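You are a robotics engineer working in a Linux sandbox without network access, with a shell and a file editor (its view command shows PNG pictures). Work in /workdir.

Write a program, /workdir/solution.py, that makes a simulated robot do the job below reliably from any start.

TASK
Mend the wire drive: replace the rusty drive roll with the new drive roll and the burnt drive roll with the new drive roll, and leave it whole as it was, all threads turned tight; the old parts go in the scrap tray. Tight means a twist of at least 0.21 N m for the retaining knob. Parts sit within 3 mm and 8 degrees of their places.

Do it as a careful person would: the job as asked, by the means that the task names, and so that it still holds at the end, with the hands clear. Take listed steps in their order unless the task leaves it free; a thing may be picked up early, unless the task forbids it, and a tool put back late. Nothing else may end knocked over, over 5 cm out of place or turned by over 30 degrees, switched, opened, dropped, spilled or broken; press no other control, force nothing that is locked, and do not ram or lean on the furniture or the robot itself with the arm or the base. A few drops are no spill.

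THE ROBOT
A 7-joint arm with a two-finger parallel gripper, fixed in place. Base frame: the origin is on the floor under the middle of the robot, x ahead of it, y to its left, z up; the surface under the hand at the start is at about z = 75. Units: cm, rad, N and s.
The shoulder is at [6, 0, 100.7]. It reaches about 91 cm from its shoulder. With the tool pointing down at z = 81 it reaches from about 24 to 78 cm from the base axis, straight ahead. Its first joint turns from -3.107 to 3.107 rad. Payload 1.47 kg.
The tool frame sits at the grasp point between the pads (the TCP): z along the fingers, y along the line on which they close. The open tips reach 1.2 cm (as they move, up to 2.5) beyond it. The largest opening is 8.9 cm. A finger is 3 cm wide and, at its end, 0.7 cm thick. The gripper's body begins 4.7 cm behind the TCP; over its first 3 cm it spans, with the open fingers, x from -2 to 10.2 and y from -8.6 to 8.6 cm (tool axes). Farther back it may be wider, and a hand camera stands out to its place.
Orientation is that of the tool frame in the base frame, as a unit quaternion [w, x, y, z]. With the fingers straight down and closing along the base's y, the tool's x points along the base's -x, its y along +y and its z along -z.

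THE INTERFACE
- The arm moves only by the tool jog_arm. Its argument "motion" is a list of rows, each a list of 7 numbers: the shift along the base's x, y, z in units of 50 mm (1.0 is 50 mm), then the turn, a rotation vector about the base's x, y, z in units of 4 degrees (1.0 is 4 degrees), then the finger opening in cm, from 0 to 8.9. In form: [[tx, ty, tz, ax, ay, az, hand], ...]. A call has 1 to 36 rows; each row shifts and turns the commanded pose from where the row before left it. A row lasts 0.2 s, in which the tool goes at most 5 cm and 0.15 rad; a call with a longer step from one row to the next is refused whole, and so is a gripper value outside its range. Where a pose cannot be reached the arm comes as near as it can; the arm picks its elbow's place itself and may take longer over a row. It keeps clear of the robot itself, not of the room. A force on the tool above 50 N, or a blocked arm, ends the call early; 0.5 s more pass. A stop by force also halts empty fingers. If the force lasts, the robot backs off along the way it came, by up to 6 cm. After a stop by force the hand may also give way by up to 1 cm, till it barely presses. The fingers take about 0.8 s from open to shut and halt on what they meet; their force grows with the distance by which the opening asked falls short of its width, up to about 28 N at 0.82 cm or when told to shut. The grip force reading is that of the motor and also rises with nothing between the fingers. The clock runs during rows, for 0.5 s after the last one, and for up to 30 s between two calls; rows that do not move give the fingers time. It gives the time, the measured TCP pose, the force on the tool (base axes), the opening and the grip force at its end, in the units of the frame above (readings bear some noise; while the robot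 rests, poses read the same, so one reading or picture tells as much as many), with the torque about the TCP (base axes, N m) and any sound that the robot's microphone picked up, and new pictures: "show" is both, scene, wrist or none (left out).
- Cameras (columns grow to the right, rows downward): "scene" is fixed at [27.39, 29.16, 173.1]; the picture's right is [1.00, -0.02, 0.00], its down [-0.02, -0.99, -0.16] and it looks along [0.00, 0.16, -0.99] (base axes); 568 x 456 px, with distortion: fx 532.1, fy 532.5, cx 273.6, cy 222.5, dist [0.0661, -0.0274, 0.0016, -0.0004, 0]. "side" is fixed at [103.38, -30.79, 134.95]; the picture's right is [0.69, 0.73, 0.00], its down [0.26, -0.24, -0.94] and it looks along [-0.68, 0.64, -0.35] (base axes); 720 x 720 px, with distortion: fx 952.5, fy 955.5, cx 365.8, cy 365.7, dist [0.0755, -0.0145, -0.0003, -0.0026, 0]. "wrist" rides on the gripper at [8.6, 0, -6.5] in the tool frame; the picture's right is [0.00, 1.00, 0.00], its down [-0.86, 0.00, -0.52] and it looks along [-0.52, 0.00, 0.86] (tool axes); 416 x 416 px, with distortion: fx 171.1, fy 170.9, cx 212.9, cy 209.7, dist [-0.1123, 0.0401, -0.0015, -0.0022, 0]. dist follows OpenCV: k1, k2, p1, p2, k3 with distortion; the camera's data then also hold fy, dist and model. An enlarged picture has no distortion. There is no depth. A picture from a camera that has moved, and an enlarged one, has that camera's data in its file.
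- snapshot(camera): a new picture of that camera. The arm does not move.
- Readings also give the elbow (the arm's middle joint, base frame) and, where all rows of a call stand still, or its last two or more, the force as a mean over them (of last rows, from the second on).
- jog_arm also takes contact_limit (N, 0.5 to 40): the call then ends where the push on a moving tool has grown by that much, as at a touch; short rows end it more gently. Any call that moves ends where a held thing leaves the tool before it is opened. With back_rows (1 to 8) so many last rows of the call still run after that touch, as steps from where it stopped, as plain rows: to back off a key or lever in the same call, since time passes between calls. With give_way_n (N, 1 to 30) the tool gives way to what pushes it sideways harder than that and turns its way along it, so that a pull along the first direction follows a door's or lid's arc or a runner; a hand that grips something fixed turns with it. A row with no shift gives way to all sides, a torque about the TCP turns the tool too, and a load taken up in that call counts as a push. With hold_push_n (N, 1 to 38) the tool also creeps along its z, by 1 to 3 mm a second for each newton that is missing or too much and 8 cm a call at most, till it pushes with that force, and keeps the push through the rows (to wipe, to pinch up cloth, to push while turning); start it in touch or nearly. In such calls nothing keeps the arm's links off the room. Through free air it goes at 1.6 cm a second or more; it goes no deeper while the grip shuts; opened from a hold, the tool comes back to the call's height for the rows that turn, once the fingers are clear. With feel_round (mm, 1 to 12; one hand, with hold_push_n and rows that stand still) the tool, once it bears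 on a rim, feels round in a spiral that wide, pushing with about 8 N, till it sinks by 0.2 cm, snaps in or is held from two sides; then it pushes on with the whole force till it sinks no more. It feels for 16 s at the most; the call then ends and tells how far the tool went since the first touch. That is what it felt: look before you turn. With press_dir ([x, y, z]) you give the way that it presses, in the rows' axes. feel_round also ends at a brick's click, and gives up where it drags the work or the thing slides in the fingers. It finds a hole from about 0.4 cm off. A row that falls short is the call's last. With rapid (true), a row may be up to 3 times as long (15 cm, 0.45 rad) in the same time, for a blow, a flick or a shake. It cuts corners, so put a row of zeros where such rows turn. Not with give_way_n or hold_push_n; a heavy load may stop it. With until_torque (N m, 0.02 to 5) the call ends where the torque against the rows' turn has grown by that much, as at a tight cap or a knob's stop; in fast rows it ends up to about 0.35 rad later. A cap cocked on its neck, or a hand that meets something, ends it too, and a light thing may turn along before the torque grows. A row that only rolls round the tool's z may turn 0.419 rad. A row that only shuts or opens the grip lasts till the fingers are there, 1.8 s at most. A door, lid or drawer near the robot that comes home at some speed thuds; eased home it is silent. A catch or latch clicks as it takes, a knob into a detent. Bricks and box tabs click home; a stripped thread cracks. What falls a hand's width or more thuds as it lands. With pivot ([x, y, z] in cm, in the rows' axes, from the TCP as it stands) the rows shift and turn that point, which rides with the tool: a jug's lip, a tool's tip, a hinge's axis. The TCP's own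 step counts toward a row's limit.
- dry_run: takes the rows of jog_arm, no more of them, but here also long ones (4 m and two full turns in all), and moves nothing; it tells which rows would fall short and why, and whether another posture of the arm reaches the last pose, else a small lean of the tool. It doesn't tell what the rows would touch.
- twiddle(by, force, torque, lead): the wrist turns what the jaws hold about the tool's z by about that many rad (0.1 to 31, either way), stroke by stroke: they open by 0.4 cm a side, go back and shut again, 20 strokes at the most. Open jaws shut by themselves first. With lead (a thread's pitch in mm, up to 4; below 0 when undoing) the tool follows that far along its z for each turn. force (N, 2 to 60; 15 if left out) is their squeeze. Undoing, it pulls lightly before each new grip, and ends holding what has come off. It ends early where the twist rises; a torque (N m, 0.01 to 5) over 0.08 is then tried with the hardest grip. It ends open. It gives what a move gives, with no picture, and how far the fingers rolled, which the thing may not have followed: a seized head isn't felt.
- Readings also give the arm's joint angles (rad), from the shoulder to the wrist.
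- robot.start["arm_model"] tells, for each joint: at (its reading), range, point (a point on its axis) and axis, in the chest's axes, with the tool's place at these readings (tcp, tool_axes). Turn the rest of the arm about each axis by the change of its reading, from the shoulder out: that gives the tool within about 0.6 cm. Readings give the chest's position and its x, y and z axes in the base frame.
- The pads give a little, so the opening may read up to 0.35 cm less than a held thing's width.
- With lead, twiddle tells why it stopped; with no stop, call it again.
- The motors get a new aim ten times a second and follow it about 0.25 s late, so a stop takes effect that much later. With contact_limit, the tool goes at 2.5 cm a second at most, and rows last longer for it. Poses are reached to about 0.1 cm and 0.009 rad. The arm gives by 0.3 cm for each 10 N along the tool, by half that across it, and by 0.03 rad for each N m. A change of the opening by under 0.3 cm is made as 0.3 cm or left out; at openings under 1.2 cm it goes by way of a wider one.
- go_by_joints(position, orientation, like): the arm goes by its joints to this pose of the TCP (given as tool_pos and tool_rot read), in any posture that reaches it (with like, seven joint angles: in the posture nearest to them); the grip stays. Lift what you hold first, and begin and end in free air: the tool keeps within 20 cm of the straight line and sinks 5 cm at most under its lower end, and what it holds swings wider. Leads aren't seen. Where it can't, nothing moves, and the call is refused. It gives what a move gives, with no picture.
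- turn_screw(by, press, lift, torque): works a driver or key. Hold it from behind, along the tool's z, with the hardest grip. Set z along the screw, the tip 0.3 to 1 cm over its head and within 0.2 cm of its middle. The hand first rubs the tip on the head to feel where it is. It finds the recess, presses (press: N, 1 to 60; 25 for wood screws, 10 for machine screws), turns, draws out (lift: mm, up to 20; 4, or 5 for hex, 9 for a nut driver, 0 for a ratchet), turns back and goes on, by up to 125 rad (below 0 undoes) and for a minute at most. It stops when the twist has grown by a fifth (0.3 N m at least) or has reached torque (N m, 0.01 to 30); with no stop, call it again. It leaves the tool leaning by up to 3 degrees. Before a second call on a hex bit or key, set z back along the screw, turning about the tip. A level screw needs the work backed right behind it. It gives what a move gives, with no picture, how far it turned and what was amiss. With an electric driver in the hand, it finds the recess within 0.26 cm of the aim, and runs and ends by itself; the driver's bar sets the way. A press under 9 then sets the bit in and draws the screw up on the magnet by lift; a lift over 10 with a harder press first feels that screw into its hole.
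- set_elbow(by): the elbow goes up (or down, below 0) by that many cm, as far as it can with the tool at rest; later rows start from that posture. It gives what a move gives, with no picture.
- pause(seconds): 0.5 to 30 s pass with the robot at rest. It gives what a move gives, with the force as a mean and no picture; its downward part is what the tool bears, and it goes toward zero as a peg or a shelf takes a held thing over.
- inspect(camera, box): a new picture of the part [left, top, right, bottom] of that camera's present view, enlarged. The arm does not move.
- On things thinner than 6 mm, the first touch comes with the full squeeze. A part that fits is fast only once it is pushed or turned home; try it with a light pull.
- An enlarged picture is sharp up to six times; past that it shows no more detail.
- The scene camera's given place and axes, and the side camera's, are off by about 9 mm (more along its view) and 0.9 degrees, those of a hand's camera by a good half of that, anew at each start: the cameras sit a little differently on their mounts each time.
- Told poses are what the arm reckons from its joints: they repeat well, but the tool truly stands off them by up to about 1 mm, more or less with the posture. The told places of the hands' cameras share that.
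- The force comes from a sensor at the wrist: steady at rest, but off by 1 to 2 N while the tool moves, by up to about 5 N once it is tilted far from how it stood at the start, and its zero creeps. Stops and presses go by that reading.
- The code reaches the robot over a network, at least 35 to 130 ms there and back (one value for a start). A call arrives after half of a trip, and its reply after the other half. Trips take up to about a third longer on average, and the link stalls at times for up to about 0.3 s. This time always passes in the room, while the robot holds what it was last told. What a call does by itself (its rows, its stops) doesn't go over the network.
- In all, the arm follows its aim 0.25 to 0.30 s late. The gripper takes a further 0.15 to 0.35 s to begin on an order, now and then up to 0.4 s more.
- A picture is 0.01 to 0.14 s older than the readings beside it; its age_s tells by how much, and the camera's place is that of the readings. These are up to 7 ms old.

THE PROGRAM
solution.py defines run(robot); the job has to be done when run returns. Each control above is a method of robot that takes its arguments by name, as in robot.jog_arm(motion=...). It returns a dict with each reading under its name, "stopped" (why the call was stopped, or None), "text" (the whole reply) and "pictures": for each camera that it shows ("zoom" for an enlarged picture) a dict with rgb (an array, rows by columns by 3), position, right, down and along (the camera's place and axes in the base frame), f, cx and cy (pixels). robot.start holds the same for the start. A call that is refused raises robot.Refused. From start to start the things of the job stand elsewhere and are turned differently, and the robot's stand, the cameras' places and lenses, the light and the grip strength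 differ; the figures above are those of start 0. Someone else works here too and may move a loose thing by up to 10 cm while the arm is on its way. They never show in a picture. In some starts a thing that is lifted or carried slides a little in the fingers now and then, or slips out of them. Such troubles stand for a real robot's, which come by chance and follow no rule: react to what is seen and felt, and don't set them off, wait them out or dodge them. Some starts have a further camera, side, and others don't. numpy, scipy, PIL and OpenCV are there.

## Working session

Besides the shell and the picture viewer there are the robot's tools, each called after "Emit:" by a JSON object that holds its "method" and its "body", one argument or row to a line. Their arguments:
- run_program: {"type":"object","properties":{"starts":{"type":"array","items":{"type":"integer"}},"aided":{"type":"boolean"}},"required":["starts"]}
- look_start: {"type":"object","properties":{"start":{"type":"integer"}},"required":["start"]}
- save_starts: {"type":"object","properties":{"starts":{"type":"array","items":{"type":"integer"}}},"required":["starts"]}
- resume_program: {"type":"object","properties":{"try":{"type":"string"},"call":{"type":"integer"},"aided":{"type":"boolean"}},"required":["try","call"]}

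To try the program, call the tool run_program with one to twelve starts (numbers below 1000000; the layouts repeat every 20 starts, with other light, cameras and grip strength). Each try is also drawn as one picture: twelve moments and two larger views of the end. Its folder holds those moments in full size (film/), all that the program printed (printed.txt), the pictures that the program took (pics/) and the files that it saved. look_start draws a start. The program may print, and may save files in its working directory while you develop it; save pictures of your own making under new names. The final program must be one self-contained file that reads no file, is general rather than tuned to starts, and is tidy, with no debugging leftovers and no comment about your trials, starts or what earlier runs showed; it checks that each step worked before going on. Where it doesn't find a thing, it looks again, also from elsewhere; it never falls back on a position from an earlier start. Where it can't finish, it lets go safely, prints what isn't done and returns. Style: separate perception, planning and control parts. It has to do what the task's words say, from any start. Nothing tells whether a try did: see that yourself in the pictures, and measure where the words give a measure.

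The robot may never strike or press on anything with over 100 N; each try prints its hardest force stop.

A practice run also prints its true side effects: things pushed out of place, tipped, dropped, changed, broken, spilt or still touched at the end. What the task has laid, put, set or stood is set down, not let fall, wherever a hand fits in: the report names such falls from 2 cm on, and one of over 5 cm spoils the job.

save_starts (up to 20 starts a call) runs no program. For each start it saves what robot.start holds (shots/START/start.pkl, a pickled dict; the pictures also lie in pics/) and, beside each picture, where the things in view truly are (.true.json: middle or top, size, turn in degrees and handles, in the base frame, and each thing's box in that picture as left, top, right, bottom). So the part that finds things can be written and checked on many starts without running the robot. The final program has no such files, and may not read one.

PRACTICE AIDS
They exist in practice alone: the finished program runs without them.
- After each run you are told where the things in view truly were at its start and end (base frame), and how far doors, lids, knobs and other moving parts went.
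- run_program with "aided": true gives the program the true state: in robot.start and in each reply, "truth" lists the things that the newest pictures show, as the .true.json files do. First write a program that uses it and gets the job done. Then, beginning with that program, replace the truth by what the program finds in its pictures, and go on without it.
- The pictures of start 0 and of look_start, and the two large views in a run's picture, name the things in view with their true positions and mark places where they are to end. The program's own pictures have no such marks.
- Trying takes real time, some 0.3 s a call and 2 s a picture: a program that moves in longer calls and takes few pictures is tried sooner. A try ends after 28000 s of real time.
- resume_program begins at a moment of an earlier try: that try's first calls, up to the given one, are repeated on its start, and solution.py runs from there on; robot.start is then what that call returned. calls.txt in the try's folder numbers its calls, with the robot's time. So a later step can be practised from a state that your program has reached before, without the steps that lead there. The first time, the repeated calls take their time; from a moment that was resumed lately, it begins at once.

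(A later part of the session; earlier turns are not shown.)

View /workdir/runs/044_start161/film.png

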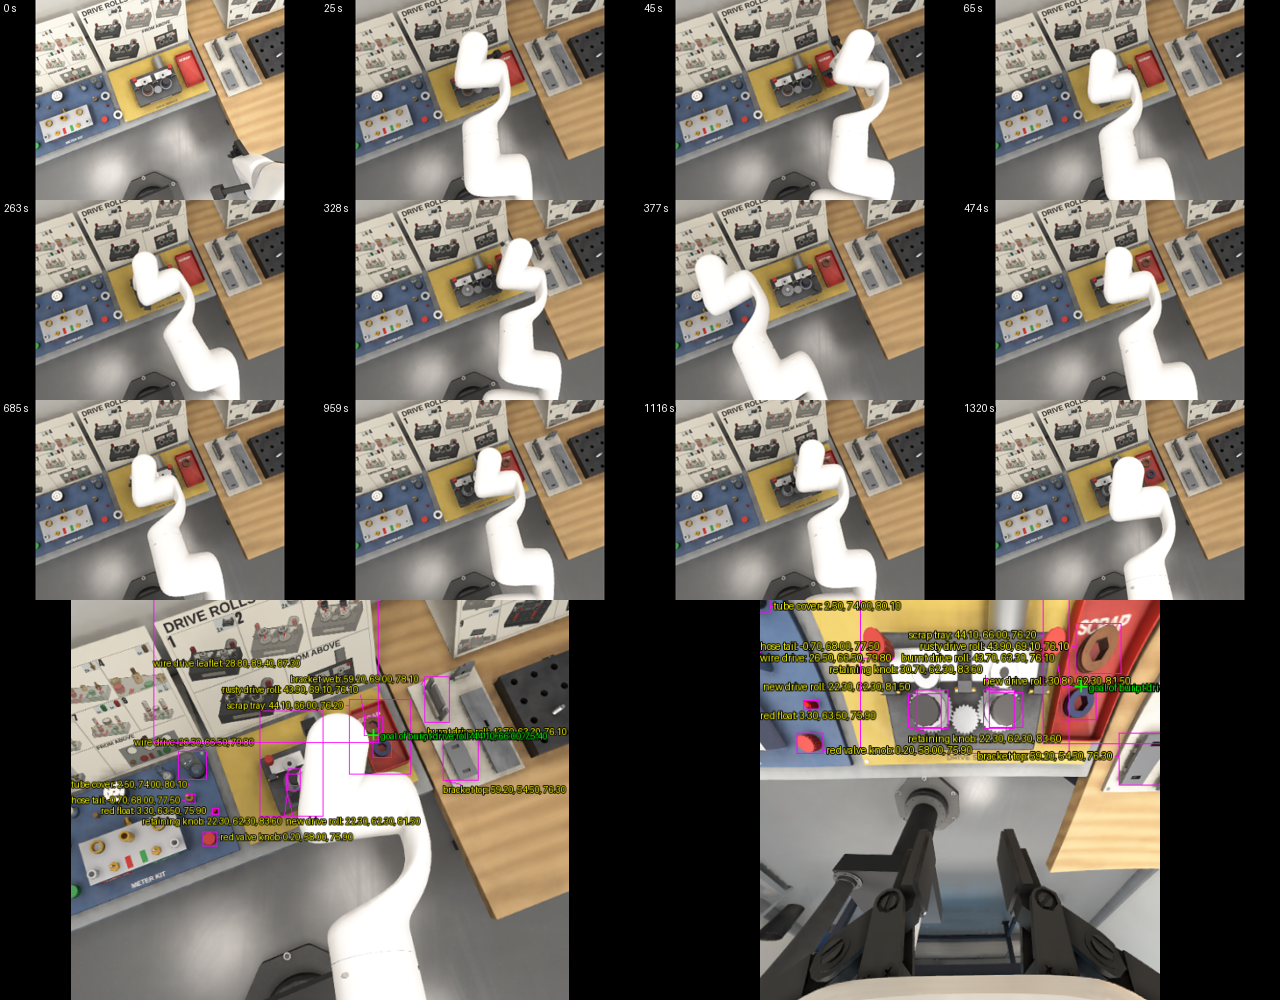

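Emit:
{"method": "run_program", "body": {
  "starts": [40521,73302,128864,250905,317729,466611,508193,634457,771238,842106,905387,999012]
}}

```text
start 40521: the program ran to its end; ended at 1407 s after 386 calls; force stops 0; side effects: none; picture: runs/045_start40521/film.png
truly, at the start (base frame, cm): new drive roll middle [3.8, 67.9, 75.7], turned 73.0 degrees; new drive roll middle [6.1, 57.8, 75.6], turned -159.0 degrees; retaining knob middle [22.3, 62.3, 83.6], turned 0.0 degrees; retaining knob middle [30.7, 62.3, 83.6], turned 0.0 degrees; rusty drive roll middle [22.3, 62.3, 81.5], turned 0.0 degrees; burnt drive roll middle [30.7, 62.3, 81.5], turned 0.0 degrees; scrap tray top [44.1, 66.0, 75.4], turned 0.0 degrees; flow meter block middle [-15.0, 63.0, 78.3], turned 0.0 degrees; red valve knob middle [0.2, 58.0, 75.9], turned 0.0 degrees; red float middle [3.3, 63.5, 75.9], turned 0.0 degrees; hose tail middle [-0.7, 68.0, 77.5], turned 0.0 degrees
truly, at the end (base frame, cm): new drive roll middle [22.3, 62.3, 81.5], turned 180.0 degrees; new drive roll middle [30.7, 62.3, 81.5], turned 120.0 degrees; retaining knob middle [22.3, 62.3, 83.6], turned -52.0 degrees; retaining knob middle [30.7, 62.3, 83.6], turned -17.0 degrees; rusty drive roll middle [43.9, 69.0, 76.1], turned -80.0 degrees; burnt drive roll middle [44.0, 63.5, 76.1], turned -90.0 degrees; scrap tray top [44.1, 66.0, 75.4], turned 0.0 degrees; wire drive middle [26.5, 66.5, 79.8], turned 0.0 degrees; scrap tray middle [44.1, 66.0, 76.2], turned 0.0 degrees; red float middle [3.3, 63.5, 75.9], turned 0.0 degrees; red valve knob middle [0.2, 58.0, 75.9], turned 0.0 degrees; tube cover middle [2.5, 74.0, 80.1], turned 0.0 degrees; hose tail middle [-0.7, 68.0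, 77.5], turned 0.0 degrees; wire drive leaflet middle [28.8, 89.4, 87.3], turned 1.0 degrees; bracket top middle [59.2, 54.5, 76.3], turned 90.0 degrees; bracket web middle [59.2, 69.0, 78.1], turned 90.0 degrees
the new drive roll slipped out of the fingers; trying again
the new drive roll needs a new grip; trying again

start 73302: the program ran to its end; ended at 1256 s after 328 calls; force stops 0; side effects: none; picture: runs/045_start73302/film.png
truly, at the start (base frame, cm): new drive roll middle [2.0, 50.5, 75.7], turned -132.0 degrees; new drive roll middle [6.7, 64.8, 75.7], turned -130.0 degrees; retaining knob middle [17.3, 57.3, 83.6], turned 0.0 degrees; retaining knob middle [25.7, 57.3, 83.6], turned 0.0 degrees; rusty drive roll middle [17.3, 57.3, 81.5], turned 0.0 degrees; burnt drive roll middle [25.7, 57.3, 81.5], turned 0.0 degrees; scrap tray top [39.1, 61.0, 75.4], turned 0.0 degrees; wire drive middle [21.5, 61.5, 79.8], turned 0.0 degrees; bracket top middle [54.2, 49.5, 76.3], turned 90.0 degrees; scrap tray middle [39.1, 61.0, 76.2], turned 0.0 degrees; bracket web middle [54.2, 64.0, 78.1], turned 90.0 degrees
truly, at the end (base frame, cm): new drive roll middle [25.7, 57.3, 81.5], turned -120.0 degrees; new drive roll middle [17.3, 57.3, 81.5], turned 120.0 degrees; retaining knob middle [17.3, 57.3, 83.6], turned 11.0 degrees; retaining knob middle [25.7, 57.3, 83.6], turned -24.0 degrees; rusty drive roll middle [38.8, 63.9, 76.1], turned -70.0 degrees; burnt drive roll middle [38.9, 58.4, 76.1], turned -60.0 degrees; scrap tray top [39.1, 61.0, 75.4], turned 0.0 degrees; wire drive middle [21.5, 61.5, 79.8], turned 0.0 degrees; scrap tray middle [39.1, 61.0, 76.2], turned 0.0 degrees; red float middle [-1.7, 58.5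, 75.9], turned 0.0 degrees; red valve knob middle [-4.8, 53.0, 75.9], turned 0.0 degrees; tube cover middle [-2.5, 69.0, 80.1], turned 0.0 degrees; hose tail middle [-5.7, 63.0, 77.5], turned 0.0 degrees; wire drive leaflet middle [23.5, 84.2, 87.3], turned 0.0 degrees; bracket top middle [54.2, 49.5, 76.3], turned 90.0 degrees; bracket web middle [54.2, 64.0, 78.1], turned 90.0 degrees

start 128864: the program ran to its end; ended at 1232 s after 323 calls; force stops 0; side effects: none; picture: runs/045_start128864/film.png
truly, at the start (base frame, cm): new drive roll middle [11.1, 46.9, 75.7], turned 15.0 degrees; new drive roll middle [14.4, 55.5, 75.7], turned -88.0 degrees; retaining knob middle [27.3, 52.3, 83.6], turned 0.0 degrees; retaining knob middle [35.7, 52.3, 83.6], turned 0.0 degrees; rusty drive roll middle [27.3, 52.3, 81.5], turned 0.0 degrees; burnt drive roll middle [35.7, 52.3, 81.5], turned 0.0 degrees; scrap tray top [49.1, 56.0, 75.4], turned 0.0 degrees; tube cover middle [7.5, 64.0, 80.1], turned 0.0 degrees; hose tail middle [4.3, 58.0, 77.5], turned 0.0 degrees; red valve knob middle [5.2, 48.0, 75.9], turned 0.0 degrees; red float middle [8.3, 53.5, 75.9], turned 0.0 degrees; flow tube middle [1.0, 64.8, 79.2], turned 0.0 degrees; flow meter block middle [-10.0, 53.0, 78.3], turned 0.0 degrees; pressure gauge middle [-10.0, 64.5, 77.5], turned 0.0 degrees; sintered filter middle [-16.2, 62.0, 75.9], turned 0.0 degrees; wire drive middle [31.5, 56.5, 79.8], turned 0.0 degrees
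truly, at the end (base frame, cm): new drive roll middle [27.3, 52.3, 81.5], turned -60.0 degrees; new drive roll middle [35.7, 52.3, 81.5], turned -60.0 degrees; retaining knob middle [27.3, 52.3, 83.6], turned 23.0 degrees; retaining knob middle [35.7, 52.2, 83.6], turned -16.0 degrees; rusty drive roll middle [48.8, 58.9, 76.1], turned -70.0 degrees; burnt drive roll middle [49.0, 53.2, 76.1], turned -60.0 degrees; scrap tray top [49.1, 56.0, 75.4], turned 0.0 degrees; wire drive middle [31.5, 56.5, 79.8], turned 0.0 degrees; scrap tray middle [49.1, 56.0, 76.2], turned 0.0 degrees; red float middle [8.3, 53.5, 75.9], turned 0.0 degrees; red valve knob middle [5.2, 48.0, 75.9], turned 0.0 degrees; tube cover middle [7.5, 64.0, 80.1], turned 0.0 degrees; hose tail middle [4.3, 58.0, 77.5], turned 0.0 degrees; wire drive leaflet middle [33.5, 79.2, 87.3], turned 0.0 degrees; bracket top middle [64.2, 44.5, 76.3], turned 90.0 degrees; bracket web middle [64.2, 59.0, 78.1], turned 90.0 degrees

start 250905: the program ran to its end; ended at 1319 s after 355 calls; force stops 0; side effects: none; picture: runs/045_start250905/film.png
truly, at the start (base frame, cm): new drive roll middle [16.0, 49.9, 75.7], turned 120.0 degrees; new drive roll middle [11.2, 62.8, 75.7], turned -21.0 degrees; retaining knob middle [27.3, 57.3, 83.6], turned 0.0 degrees; retaining knob middle [35.7, 57.3, 83.6], turned 0.0 degrees; rusty drive roll middle [27.3, 57.3, 81.5], turned 0.0 degrees; burnt drive roll middle [35.7, 57.3, 81.5], turned 0.0 degrees; scrap tray top [49.1, 61.0, 75.4], turned 0.0 degrees; red valve knob middle [5.2, 53.0, 75.9], turned 0.0 degrees; red float middle [8.3, 58.5, 75.9], turned 0.0 degrees; hose tail middle [4.3, 63.0, 77.5], turned 0.0 degrees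; flow meter block middle [-10.0, 58.0, 78.3], turned 0.0 degrees; tube cover middle [7.5, 69.0, 80.1], turned 0.0 degrees; flow tube middle [1.0, 69.8, 79.2], turned 0.0 degrees; pressure gauge middle [-10.0, 69.5, 77.5], turned 0.0 degrees; wire drive middle [31.5, 61.5, 79.8], turned 0.0 degrees; sintered filter middle [-16.2, 67.0, 75.9], turned 0.0 degrees
truly, at the end (base frame, cm): new drive roll middle [27.3, 57.3, 81.5], turned 120.0 degrees; new drive roll middle [35.7, 57.3, 81.5], turned 0.0 degrees; retaining knob middle [27.3, 57.3, 83.6], turned -25.0 degrees; retaining knob middle [35.7, 57.3, 83.6], turned 12.0 degrees; rusty drive roll middle [49.0, 64.0, 76.1], turned -79.0 degrees; burnt drive roll middle [48.8, 58.3, 76.1], turned -60.0 degrees; scrap tray top [49.1, 61.0, 75.4], turned 0.0 degrees; wire drive middle [31.5, 61.5, 79.8], turned 0.0 degrees; scrap tray middle [49.1, 61.0, 76.2], turned 0.0 degrees; red float middle [8.3, 58.5, 75.9], turned 0.0 degrees; red valve knob middle [5.2, 53.0, 75.9], turned 0.0 degrees; tube cover middle [7.5, 69.0, 80.1], turned 0.0 degrees; hose tail middle [4.3, 63.0, 77.5], turned 0.0 degrees; wire drive leaflet middle [33.5, 84.2, 87.3], turned 0.0 degrees; bracket top middle [64.2, 49.5, 76.3], turned 90.0 degrees; bracket web middle [64.2, 64.0, 78.1], turned 90.0 degrees
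the new drive roll slipped out of the fingers; trying again

start 317729: the program ran to its end; ended at 1234 s after 324 calls; force stops 0; side effects: none; picture: runs/045_start317729/film.png
truly, at the start (base frame, cm): new drive roll middle [15.7, 45.1, 75.7], turned 5.0 degrees; new drive roll middle [14.4, 55.9, 75.7], turned 90.0 degrees; retaining knob middle [27.3, 52.3, 83.6], turned 0.0 degrees; retaining knob middle [35.7, 52.3, 83.6], turned 0.0 degrees; rusty drive roll middle [27.3, 52.3, 81.5], turned 0.0 degrees; burnt drive roll middle [35.7, 52.3, 81.5], turned 0.0 degrees; scrap tray top [49.1, 56.0, 75.4], turned 0.0 degrees
truly, at the end (base frame, cm): new drive roll middle [35.7, 52.3, 81.5], turned 60.0 degrees; new drive roll middle [27.3, 52.3, 81.5], turned 0.0 degrees; retaining knob middle [27.3, 52.3, 83.6], turned 25.0 degrees; retaining knob middle [35.7, 52.3, 83.6], turned -24.0 degrees; rusty drive roll middle [49.0, 58.8, 76.1], turned 70.0 degrees; burnt drive roll middle [49.0, 53.2, 76.1], turned -60.0 degrees; scrap tray top [49.1, 56.0, 75.4], turned 0.0 degrees; wire drive middle [31.5, 56.5, 79.8], turned 0.0 degrees; scrap tray middle [49.1, 56.0, 76.2], turned 0.0 degrees; red float middle [8.3, 53.5, 75.9], turned 0.0 degrees; red valve knob middle [5.2, 48.0, 75.9], turned 0.0 degrees; tube cover middle [7.5, 64.0, 80.1], turned 0.0 degrees; hose tail middle [4.3, 58.0, 77.5], turned 0.0 degrees; wire drive leaflet middle [33.5, 79.2, 87.3], turned 0.0 degrees; bracket top middle [64.2, 44.5, 76.3], turned 90.0 degrees; bracket web middle [64.2, 59.0, 78.1], turned 90.0 degrees

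start 466611: the program ran to its end; ended at 1269 s after 324 calls; force stops 0; side effects: none; picture: runs/045_start466611/film.png
truly, at the start (base frame, cm): new drive roll middle [4.3, 63.1, 75.7], turned 58.0 degrees; new drive roll middle [12.5, 60.7, 75.7], turned 10.0 degrees; retaining knob middle [22.3, 57.3, 83.6], turned 0.0 degrees; retaining knob middle [30.7, 57.3, 83.6], turned 0.0 degrees; rusty drive roll middle [22.3, 57.3, 81.5], turned 0.0 degrees; burnt drive roll middle [30.7, 57.3, 81.5], turned 0.0 degrees; scrap tray top [44.1, 61.0, 75.4], turned 0.0 degrees; wire drive middle [26.5, 61.5, 79.8], turned 0.0 degrees; scrap tray middle [44.1, 61.0, 76.2], turned 0.0 degrees; red float middle [3.3, 58.5, 75.9], turned 0.0 degrees; red valve knob middle [0.2, 53.0, 75.9], turned 0.0 degrees; bracket top middle [59.2, 49.5, 76.3], turned 90.0 degrees; tube cover middle [2.5, 69.0, 80.1], turned 0.0 degrees; hose tail middle [-0.7, 63.0, 77.5], turned 0.0 degrees; wire drive leaflet middle [28.5, 84.2, 87.3], turned 0.0 degrees; bracket web middle [59.2, 64.0, 78.1], turned 90.0 degrees
truly, at the end (base frame, cm): new drive roll middle [22.3, 57.3, 81.5], turned -180.0 degrees; new drive roll middle [30.7, 57.3, 81.5], turned -60.0 degrees; retaining knob middle [22.3, 57.3, 83.6], turned -29.0 degrees; retaining knob middle [30.7, 57.3, 83.6], turned 22.0 degrees; rusty drive roll middle [43.9, 64.1, 76.1], turned 60.0 degrees; burnt drive roll middle [44.0, 58.3, 76.1], turned -60.0 degrees; scrap tray top [44.1, 61.0, 75.4], turned 0.0 degrees; wire drive middle [26.5, 61.5, 79.8], turned 0.0 degrees; scrap tray middle [44.1, 61.0, 76.2], turned 0.0 degrees; red float middle [3.3, 58.5, 75.9], turned 0.0 degrees;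 red valve knob middle [0.2, 53.0, 75.9], turned 0.0 degrees; tube cover middle [2.5, 69.0, 80.1], turned 0.0 degrees; hose tail middle [-0.7, 63.0, 77.5], turned 0.0 degrees; wire drive leaflet middle [28.5, 84.2, 87.3], turned 0.0 degrees; bracket top middle [59.2, 49.5, 76.3], turned 90.0 degrees; bracket web middle [59.2, 64.0, 78.1], turned 90.0 degrees

start 508193: the program ran to its end; ended at 1232 s after 325 calls; force stops 0; side effects: none; picture: runs/045_start508193/film.png
truly, at the start (base frame, cm): new drive roll middle [5.0, 47.7, 75.4], turned 82.0 degrees; new drive roll middle [11.1, 66.2, 75.7], turned 30.0 degrees; retaining knob middle [22.3, 57.3, 83.6], turned 0.0 degrees; retaining knob middle [30.7, 57.3, 83.6], turned 0.0 degrees; rusty drive roll middle [22.3, 57.3, 81.5], turned 0.0 degrees; burnt drive roll middle [30.7, 57.3, 81.5], turned 0.0 degrees; scrap tray top [44.1, 61.0, 75.4], turned 0.0 degrees; wire drive middle [26.5, 61.5, 79.8], turned 0.0 degrees; scrap tray middle [44.1, 61.0, 76.2], turned 0.0 degrees; bracket top middle [59.2, 49.5, 76.3], turned 90.0 degrees; red float middle [3.3, 58.5, 75.9], turned 0.0 degrees; red valve knob middle [0.2, 53.0, 75.9], turned 0.0 degrees; bracket web middle [59.2, 64.0, 78.1], turned 90.0 degrees
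truly, at the end (base frame, cm): new drive roll middle [30.7, 57.3, 81.5], turned 60.0 degrees; new drive roll middle [22.3, 57.3, 81.5], turned 120.0 degrees; retaining knob middle [22.3, 57.3, 83.6], turned 22.0 degrees; retaining knob middle [30.7, 57.3, 83.6], turned 22.0 degrees; rusty drive roll middle [43.7, 63.9, 76.1], turned -69.0 degrees; burnt drive roll middle [43.9, 58.3, 76.1], turned -50.0 degrees; scrap tray top [44.1, 61.0, 75.4], turned 0.0 degrees; wire drive middle [26.5, 61.5, 79.8], turned 0.0 degrees; scrap tray middle [44.1, 61.0, 76.2], turned 0.0 degrees; red float middle [3.3, 58.5, 75.9], turned 0.0 degrees; red valve knob middle [0.2, 53.0, 75.9], turned 0.0 degrees; tube cover middle [2.5, 69.0, 80.1], turned 0.0 degrees; hose tail middle [-0.7, 63.0, 77.5], turned 0.0 degrees; wire drive leaflet middle [28.5, 84.2, 87.3], turned 0.0 degrees; bracket top middle [59.2, 49.5, 76.3], turned 90.0 degrees; bracket web middle [59.2, 64.0, 78.1], turned 90.0 degrees

start 634457: the program ran to its end; ended at 1482 s after 432 calls; force stops 0; side effects: none; picture: runs/045_start634457/film.png
truly, at the start (base frame, cm): new drive roll middle [16.4, 42.9, 75.5], turned 88.0 degrees; new drive roll middle [15.9, 55.6, 75.7], turned -165.0 degrees; retaining knob middle [27.3, 52.3, 83.6], turned 0.0 degrees; retaining knob middle [35.7, 52.3, 83.6], turned 0.0 degrees; rusty drive roll middle [27.3, 52.3, 81.5], turned 0.0 degrees; burnt drive roll middle [35.7, 52.3, 81.5], turned 0.0 degrees; scrap tray top [49.1, 56.0, 75.4], turned 0.0 degrees; red valve knob middle [5.2, 48.0, 75.9], turned 0.0 degrees; flow meter block middle [-10.0, 53.0, 78.3], turned 0.0 degrees; red float middle [8.3, 53.5, 75.9], turned 0.0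 degrees; hose tail middle [4.3, 58.0, 77.5], turned 0.0 degrees; tube cover middle [7.5, 64.0, 80.1], turned 0.0 degrees; flow tube middle [1.0, 64.8, 79.2], turned 0.0 degrees; pressure gauge middle [-10.0, 64.5, 77.5], turned 0.0 degrees; sintered filter middle [-16.2, 62.0, 75.9], turned 0.0 degrees
truly, at the end (base frame, cm): new drive roll middle [35.8, 52.3, 81.5], turned 120.0 degrees; new drive roll middle [27.3, 52.3, 81.5], turned 120.0 degrees; retaining knob middle [27.3, 52.3, 83.6], turned 22.0 degrees; retaining knob middle [35.7, 52.3, 83.6], turned -19.0 degrees; rusty drive roll middle [49.0, 58.9, 76.1], turned -70.0 degrees; burnt drive roll middle [49.0, 53.1, 76.1], turned -60.0 degrees; scrap tray top [49.1, 56.0, 75.4], turned 0.0 degrees; wire drive middle [31.5, 56.5, 79.8], turned 0.0 degrees; scrap tray middle [49.1, 56.0, 76.2], turned 0.0 degrees; red float middle [8.3, 53.5, 75.9], turned 0.0 degrees; red valve knob middle [5.2, 48.0, 75.9], turned 0.0 degrees; tube cover middle [7.5, 64.0, 80.1], turned 0.0 degrees; hose tail middle [4.3, 58.0, 77.5], turned 0.0 degrees; wire drive leaflet middle [33.5, 79.2, 87.3], turned 0.0 degrees; bracket top middle [64.2, 44.5, 76.3], turned 90.0 degrees; bracket web middle [64.2, 59.0, 78.1], turned 90.0 degrees
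the new drive roll slipped out of the fingers; trying again
the new drive roll is no longer where it was; trying again

start 771238: the program ran to its end; ended at 1215 s after 322 calls; force stops 0; side effects: none; picture: runs/045_start771238/film.png
truly, at the start (base frame, cm): new drive roll middle [21.4, 41.8, 75.2], turned -165.0 degrees; new drive roll middle [14.4, 46.2, 75.7], turned -84.0 degrees; retaining knob middle [27.3, 52.3, 83.6], turned 0.0 degrees; retaining knob middle [35.7, 52.3, 83.6], turned 0.0 degrees; rusty drive roll middle [27.3, 52.3, 81.5], turned 0.0 degrees; burnt drive roll middle [35.7, 52.3, 81.5], turned 0.0 degrees; scrap tray top [49.1, 56.0, 75.4], turned 0.0 degrees; tube cover middle [7.5, 64.0, 80.1], turned 0.0 degrees; red valve knob middle [5.2, 48.0, 75.9], turned 0.0 degrees; hose tail middle [4.3, 58.0, 77.5], turned 0.0 degrees; red float middle [8.3, 53.5, 75.9], turned 0.0 degrees; flow tube middle [1.0, 64.8, 79.2], turned 0.0 degrees; flow meter block middle [-10.0, 53.0, 78.3], turned 0.0 degrees; pressure gauge middle [-10.0, 64.5, 77.5], turned 0.0 degrees; wire drive middle [31.5, 56.5, 79.8], turned 0.0 degrees; sintered filter middle [-16.2, 62.0, 75.9], turned 0.0 degrees
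truly, at the end (base frame, cm): new drive roll middle [35.7, 52.3, 81.5], turned 180.0 degrees; new drive roll middle [27.3, 52.3, 81.5], turned -180.0 degrees; retaining knob middle [27.3, 52.3, 83.6], turned -18.0 degrees; retaining knob middle [35.7, 52.3, 83.6], turned 23.0 degrees; rusty drive roll middle [48.9, 59.1, 76.1], turned -70.0 degrees; burnt drive roll middle [48.9, 53.1, 76.1], turned -60.0 degrees; scrap tray top [49.1, 56.0, 75.4], turned 0.0 degrees; wire drive middle [31.5, 56.5, 79.8], turned 0.0 degrees; scrap tray middle [49.1, 56.0, 76.2], turned 0.0 degrees; red float middle [8.3, 53.5, 75.9], turned 0.0 degrees; red valve knob middle [5.2, 48.0, 75.9], turned 0.0 degrees; tube cover middle [7.5, 64.0, 80.1], turned 0.0 degrees; hose tail middle [4.3, 58.0, 77.5], turned 0.0 degrees; wire drive leaflet middle [33.5, 79.2, 87.3], turned 0.0 degrees; bracket top middle [64.2, 44.5, 76.3], turned 90.0 degrees; bracket web middle [64.2, 59.0, 78.1], turned 90.0 degrees

start 842106: the program ran to its end; ended at 1250 s after 351 calls; force stops 0; side effects: none; picture: runs/045_start842106/film.png
truly, at the start (base frame, cm): new drive roll middle [28.1, 29.1, 75.7], turned -46.0 degrees; new drive roll middle [32.0, 35.6, 75.5], turned 38.0 degrees; retaining knob middle [38.6, 21.2, 83.6], turned -45.0 degrees; retaining knob middle [44.5, 15.3, 83.6], turned -45.0 degrees; rusty drive roll middle [38.6, 21.2, 81.5], turned -45.0 degrees; burnt drive roll middle [44.5, 15.3, 81.5], turned -45.0 degrees; scrap tray top [56.6, 8.4, 75.4], turned -45.0 degrees; wire drive middle [44.5, 21.2, 79.8], turned -45.0 degrees; scrap tray middle [56.6, 8.4, 76.2], turned -45.0 degrees; bracket top middle [59.2, -10.4, 76.3], turned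 45.0 degrees; bracket web middle [69.4, -0.1, 78.1], turned 45.0 degrees; bracket foot middle [68.4, -13.9, 76.3], turned 45.0 degrees
truly, at the end (base frame, cm): new drive roll middle [38.6, 21.2, 81.5], turned -106.0 degrees; new drive roll middle [44.5, 15.3, 81.5], turned 15.0 degrees; retaining knob middle [38.6, 21.2, 83.6], turned 155.0 degrees; retaining knob middle [44.5, 15.3, 83.6], turned -17.0 degrees; rusty drive roll middle [58.8, 10.6, 76.1], turned -110.0 degrees; burnt drive roll middle [54.7, 6.3, 76.1], turned -100.0 degrees; scrap tray top [56.6, 8.4, 75.4], turned -45.0 degrees; wire drive middle [44.5, 21.2, 79.8], turned -45.0 degrees; scrap tray middle [56.6, 8.4, 76.2], turned -45.0 degrees; red float middle [26.0, 35.5, 75.9], turned -45.0 degrees; red valve knob middle [19.9, 33.8, 75.9], turned -45.0 degrees; tube cover middle [32.9, 43.5, 80.1], turned -45.0 degrees; hose tail middle [26.4, 41.5, 77.5], turned -45.0 degrees; wire drive leaflet middle [62.0, 35.8, 87.3], turned -45.0 degrees; bracket top middle [59.2, -10.4, 76.3], turned 45.0 degrees; bracket web middle [69.4, -0.1, 78.1], turned 45.0 degrees
the new drive roll needs a new grip; trying again

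start 905387: the program ran to its end; ended at 1363 s after 390 calls; force stops 0; side effects: none; picture: runs/045_start905387/film.png
truly, at the start (base frame, cm): new drive roll middle [14.5, 37.0, 75.3], turned -66.0 degrees; new drive roll middle [17.5, 54.9, 75.7], turned 91.0 degrees; retaining knob middle [27.3, 47.3, 83.6], turned 0.0 degrees; retaining knob middle [35.7, 47.3, 83.6], turned 0.0 degrees; rusty drive roll middle [27.3, 47.3, 81.5], turned 0.0 degrees; burnt drive roll middle [35.7, 47.3, 81.5], turned 0.0 degrees; scrap tray top [49.1, 51.0, 75.4], turned 0.0 degrees; wire drive middle [31.5, 51.5, 79.8], turned 0.0 degrees; bracket top middle [64.2, 39.5, 76.3], turned 90.0 degrees; scrap tray middle [49.1, 51.0, 76.2], turned 0.0 degrees; bracket web middle [64.2, 54.0, 78.1], turned 90.0 degrees
truly, at the end (base frame, cm): new drive roll middle [35.7, 47.3, 81.5], turned -60.0 degrees; new drive roll middle [27.3, 47.3, 81.5], turned -120.0 degrees; retaining knob middle [27.3, 47.3, 83.6], turned -16.0 degrees; retaining knob middle [35.7, 47.3, 83.6], turned -20.0 degrees; rusty drive roll middle [48.9, 53.9, 76.1], turned -70.0 degrees; burnt drive roll middle [48.9, 48.3, 76.1], turned -60.0 degrees; scrap tray top [49.1, 51.0, 75.4], turned 0.0 degrees; wire drive middle [31.5, 51.5, 79.8], turned 0.0 degrees; scrap tray middle [49.1, 51.0, 76.2], turned 0.0 degrees; red float middle [8.3, 48.5, 75.9], turned 0.0 degrees; red valve knob middle [5.2, 43.0, 75.9], turned 0.0 degrees; tube cover middle [7.5, 59.0, 80.1], turned 0.0 degrees; hose tail middle [4.3, 53.0, 77.5], turned 0.0 degrees; wire drive leaflet middle [33.5, 74.2, 87.3], turned 0.0 degrees; bracket top middle [64.2, 39.5, 76.3], turned 90.0 degrees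; bracket web middle [64.2, 54.0, 78.1], turned 90.0 degrees
the new drive roll needs a new grip; trying again
the new drive roll slipped out of the fingers; trying again

start 999012: the program ran to its end; ended at 1227 s after 337 calls; force stops 0; side effects: none; picture: runs/045_start999012/film.png
truly, at the start (base frame, cm): new drive roll middle [25.7, 31.3, 75.5], turned -52.0 degrees; new drive roll middle [35.9, 37.8, 75.7], turned -119.0 degrees; retaining knob middle [42.1, 24.7, 83.6], turned -45.0 degrees; retaining knob middle [48.1, 18.8, 83.6], turned -45.0 degrees; rusty drive roll middle [42.1, 24.7, 81.5], turned -45.0 degrees; burnt drive roll middle [48.1, 18.8, 81.5], turned -45.0 degrees; scrap tray top [60.2, 11.9, 75.4], turned -45.0 degrees; bracket top middle [62.7, -6.9, 76.3], turned 45.0 degrees
truly, at the end (base frame, cm): new drive roll middle [42.1, 24.8, 81.5], turned -165.0 degrees; new drive roll middle [48.1, 18.8, 81.5], turned 135.0 degrees; retaining knob middle [42.1, 24.7, 83.6], turned -114.0 degrees; retaining knob middle [48.1, 18.8, 83.6], turned -114.0 degrees; rusty drive roll middle [62.4, 14.2, 76.1], turned -110.0 degrees; burnt drive roll middle [58.2, 9.9, 76.1], turned -100.0 degrees; scrap tray top [60.2, 11.9, 75.4], turned -45.0 degrees; wire drive middle [48.1, 24.7, 79.8], turned -45.0 degrees; scrap tray middle [60.2, 11.9, 76.2], turned -45.0 degrees; red float middle [29.6, 39.0, 75.9], turned -45.0 degrees; red valve knob middle [23.5, 37.3, 75.9], turned -45.0 degrees; tube cover middle [36.4, 47.0, 80.1], turned -45.0 degrees; hose tail middle [29.9, 45.0, 77.5], turned -45.0 degrees; wire drive leaflet middle [65.5, 39.1, 87.3], turned -46.0 degrees; bracket top middle [62.7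, -6.9, 76.3], turned 45.0 degrees; bracket web middle [73.0, 3.4, 78.1], turned 45.0 degrees
```

```bash
cd /workdir && cmp solution.py solution_final_044.py && cmp solution.py runs/045_start999012/solution.py && echo same; grep -nE "open\(|pickle|truth|imread|imwrite|TODO|debug|trial|start [0-9]|earlier run|/workdir" solution.py; grep -nE "^(import|from) |print\(" solution.py; sed -n 1,22p solution.py; grep -l "slipped" runs/04[45]_*/printed.txt | wc -l; grep -lE "Stopped|did not" runs/04[45]_*/printed.txt | wc -l
```

```text
same
6:from contextlib import suppress
8:import cv2
9:import numpy as np
10:from scipy import ndimage
11:from scipy.spatial import cKDTree
12:from scipy.spatial.transform import Rotation
1842:                print(f"{trouble}; trying again")
2053:        print(f"Stopped: {trouble}. Not done: {', '.join(job.left) or 'drawing the hand away'}.")
2057:            print(f"The hand could not be cleared: {trouble}.")
"""Replace both rolls of a wire drive and screw the retaining knobs tight again.

Lengths are in cm and angles in rad. The parts of the file are: geometry, the models of the
things and of the hand, perception, planning, control, and the job that strings them together.
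"""
from contextlib import suppress

import cv2
import numpy as np
from scipy import ndimage
from scipy.spatial import cKDTree
from scipy.spatial.transform import Rotation

# ----------------------------------------------------------------------------------------------
# Geometry
# ----------------------------------------------------------------------------------------------

UP = np.array([0.0, 0.0, 1.0])
DEG = np.pi / 180


def wrap(angle, period=2 * np.pi):
5
0
```

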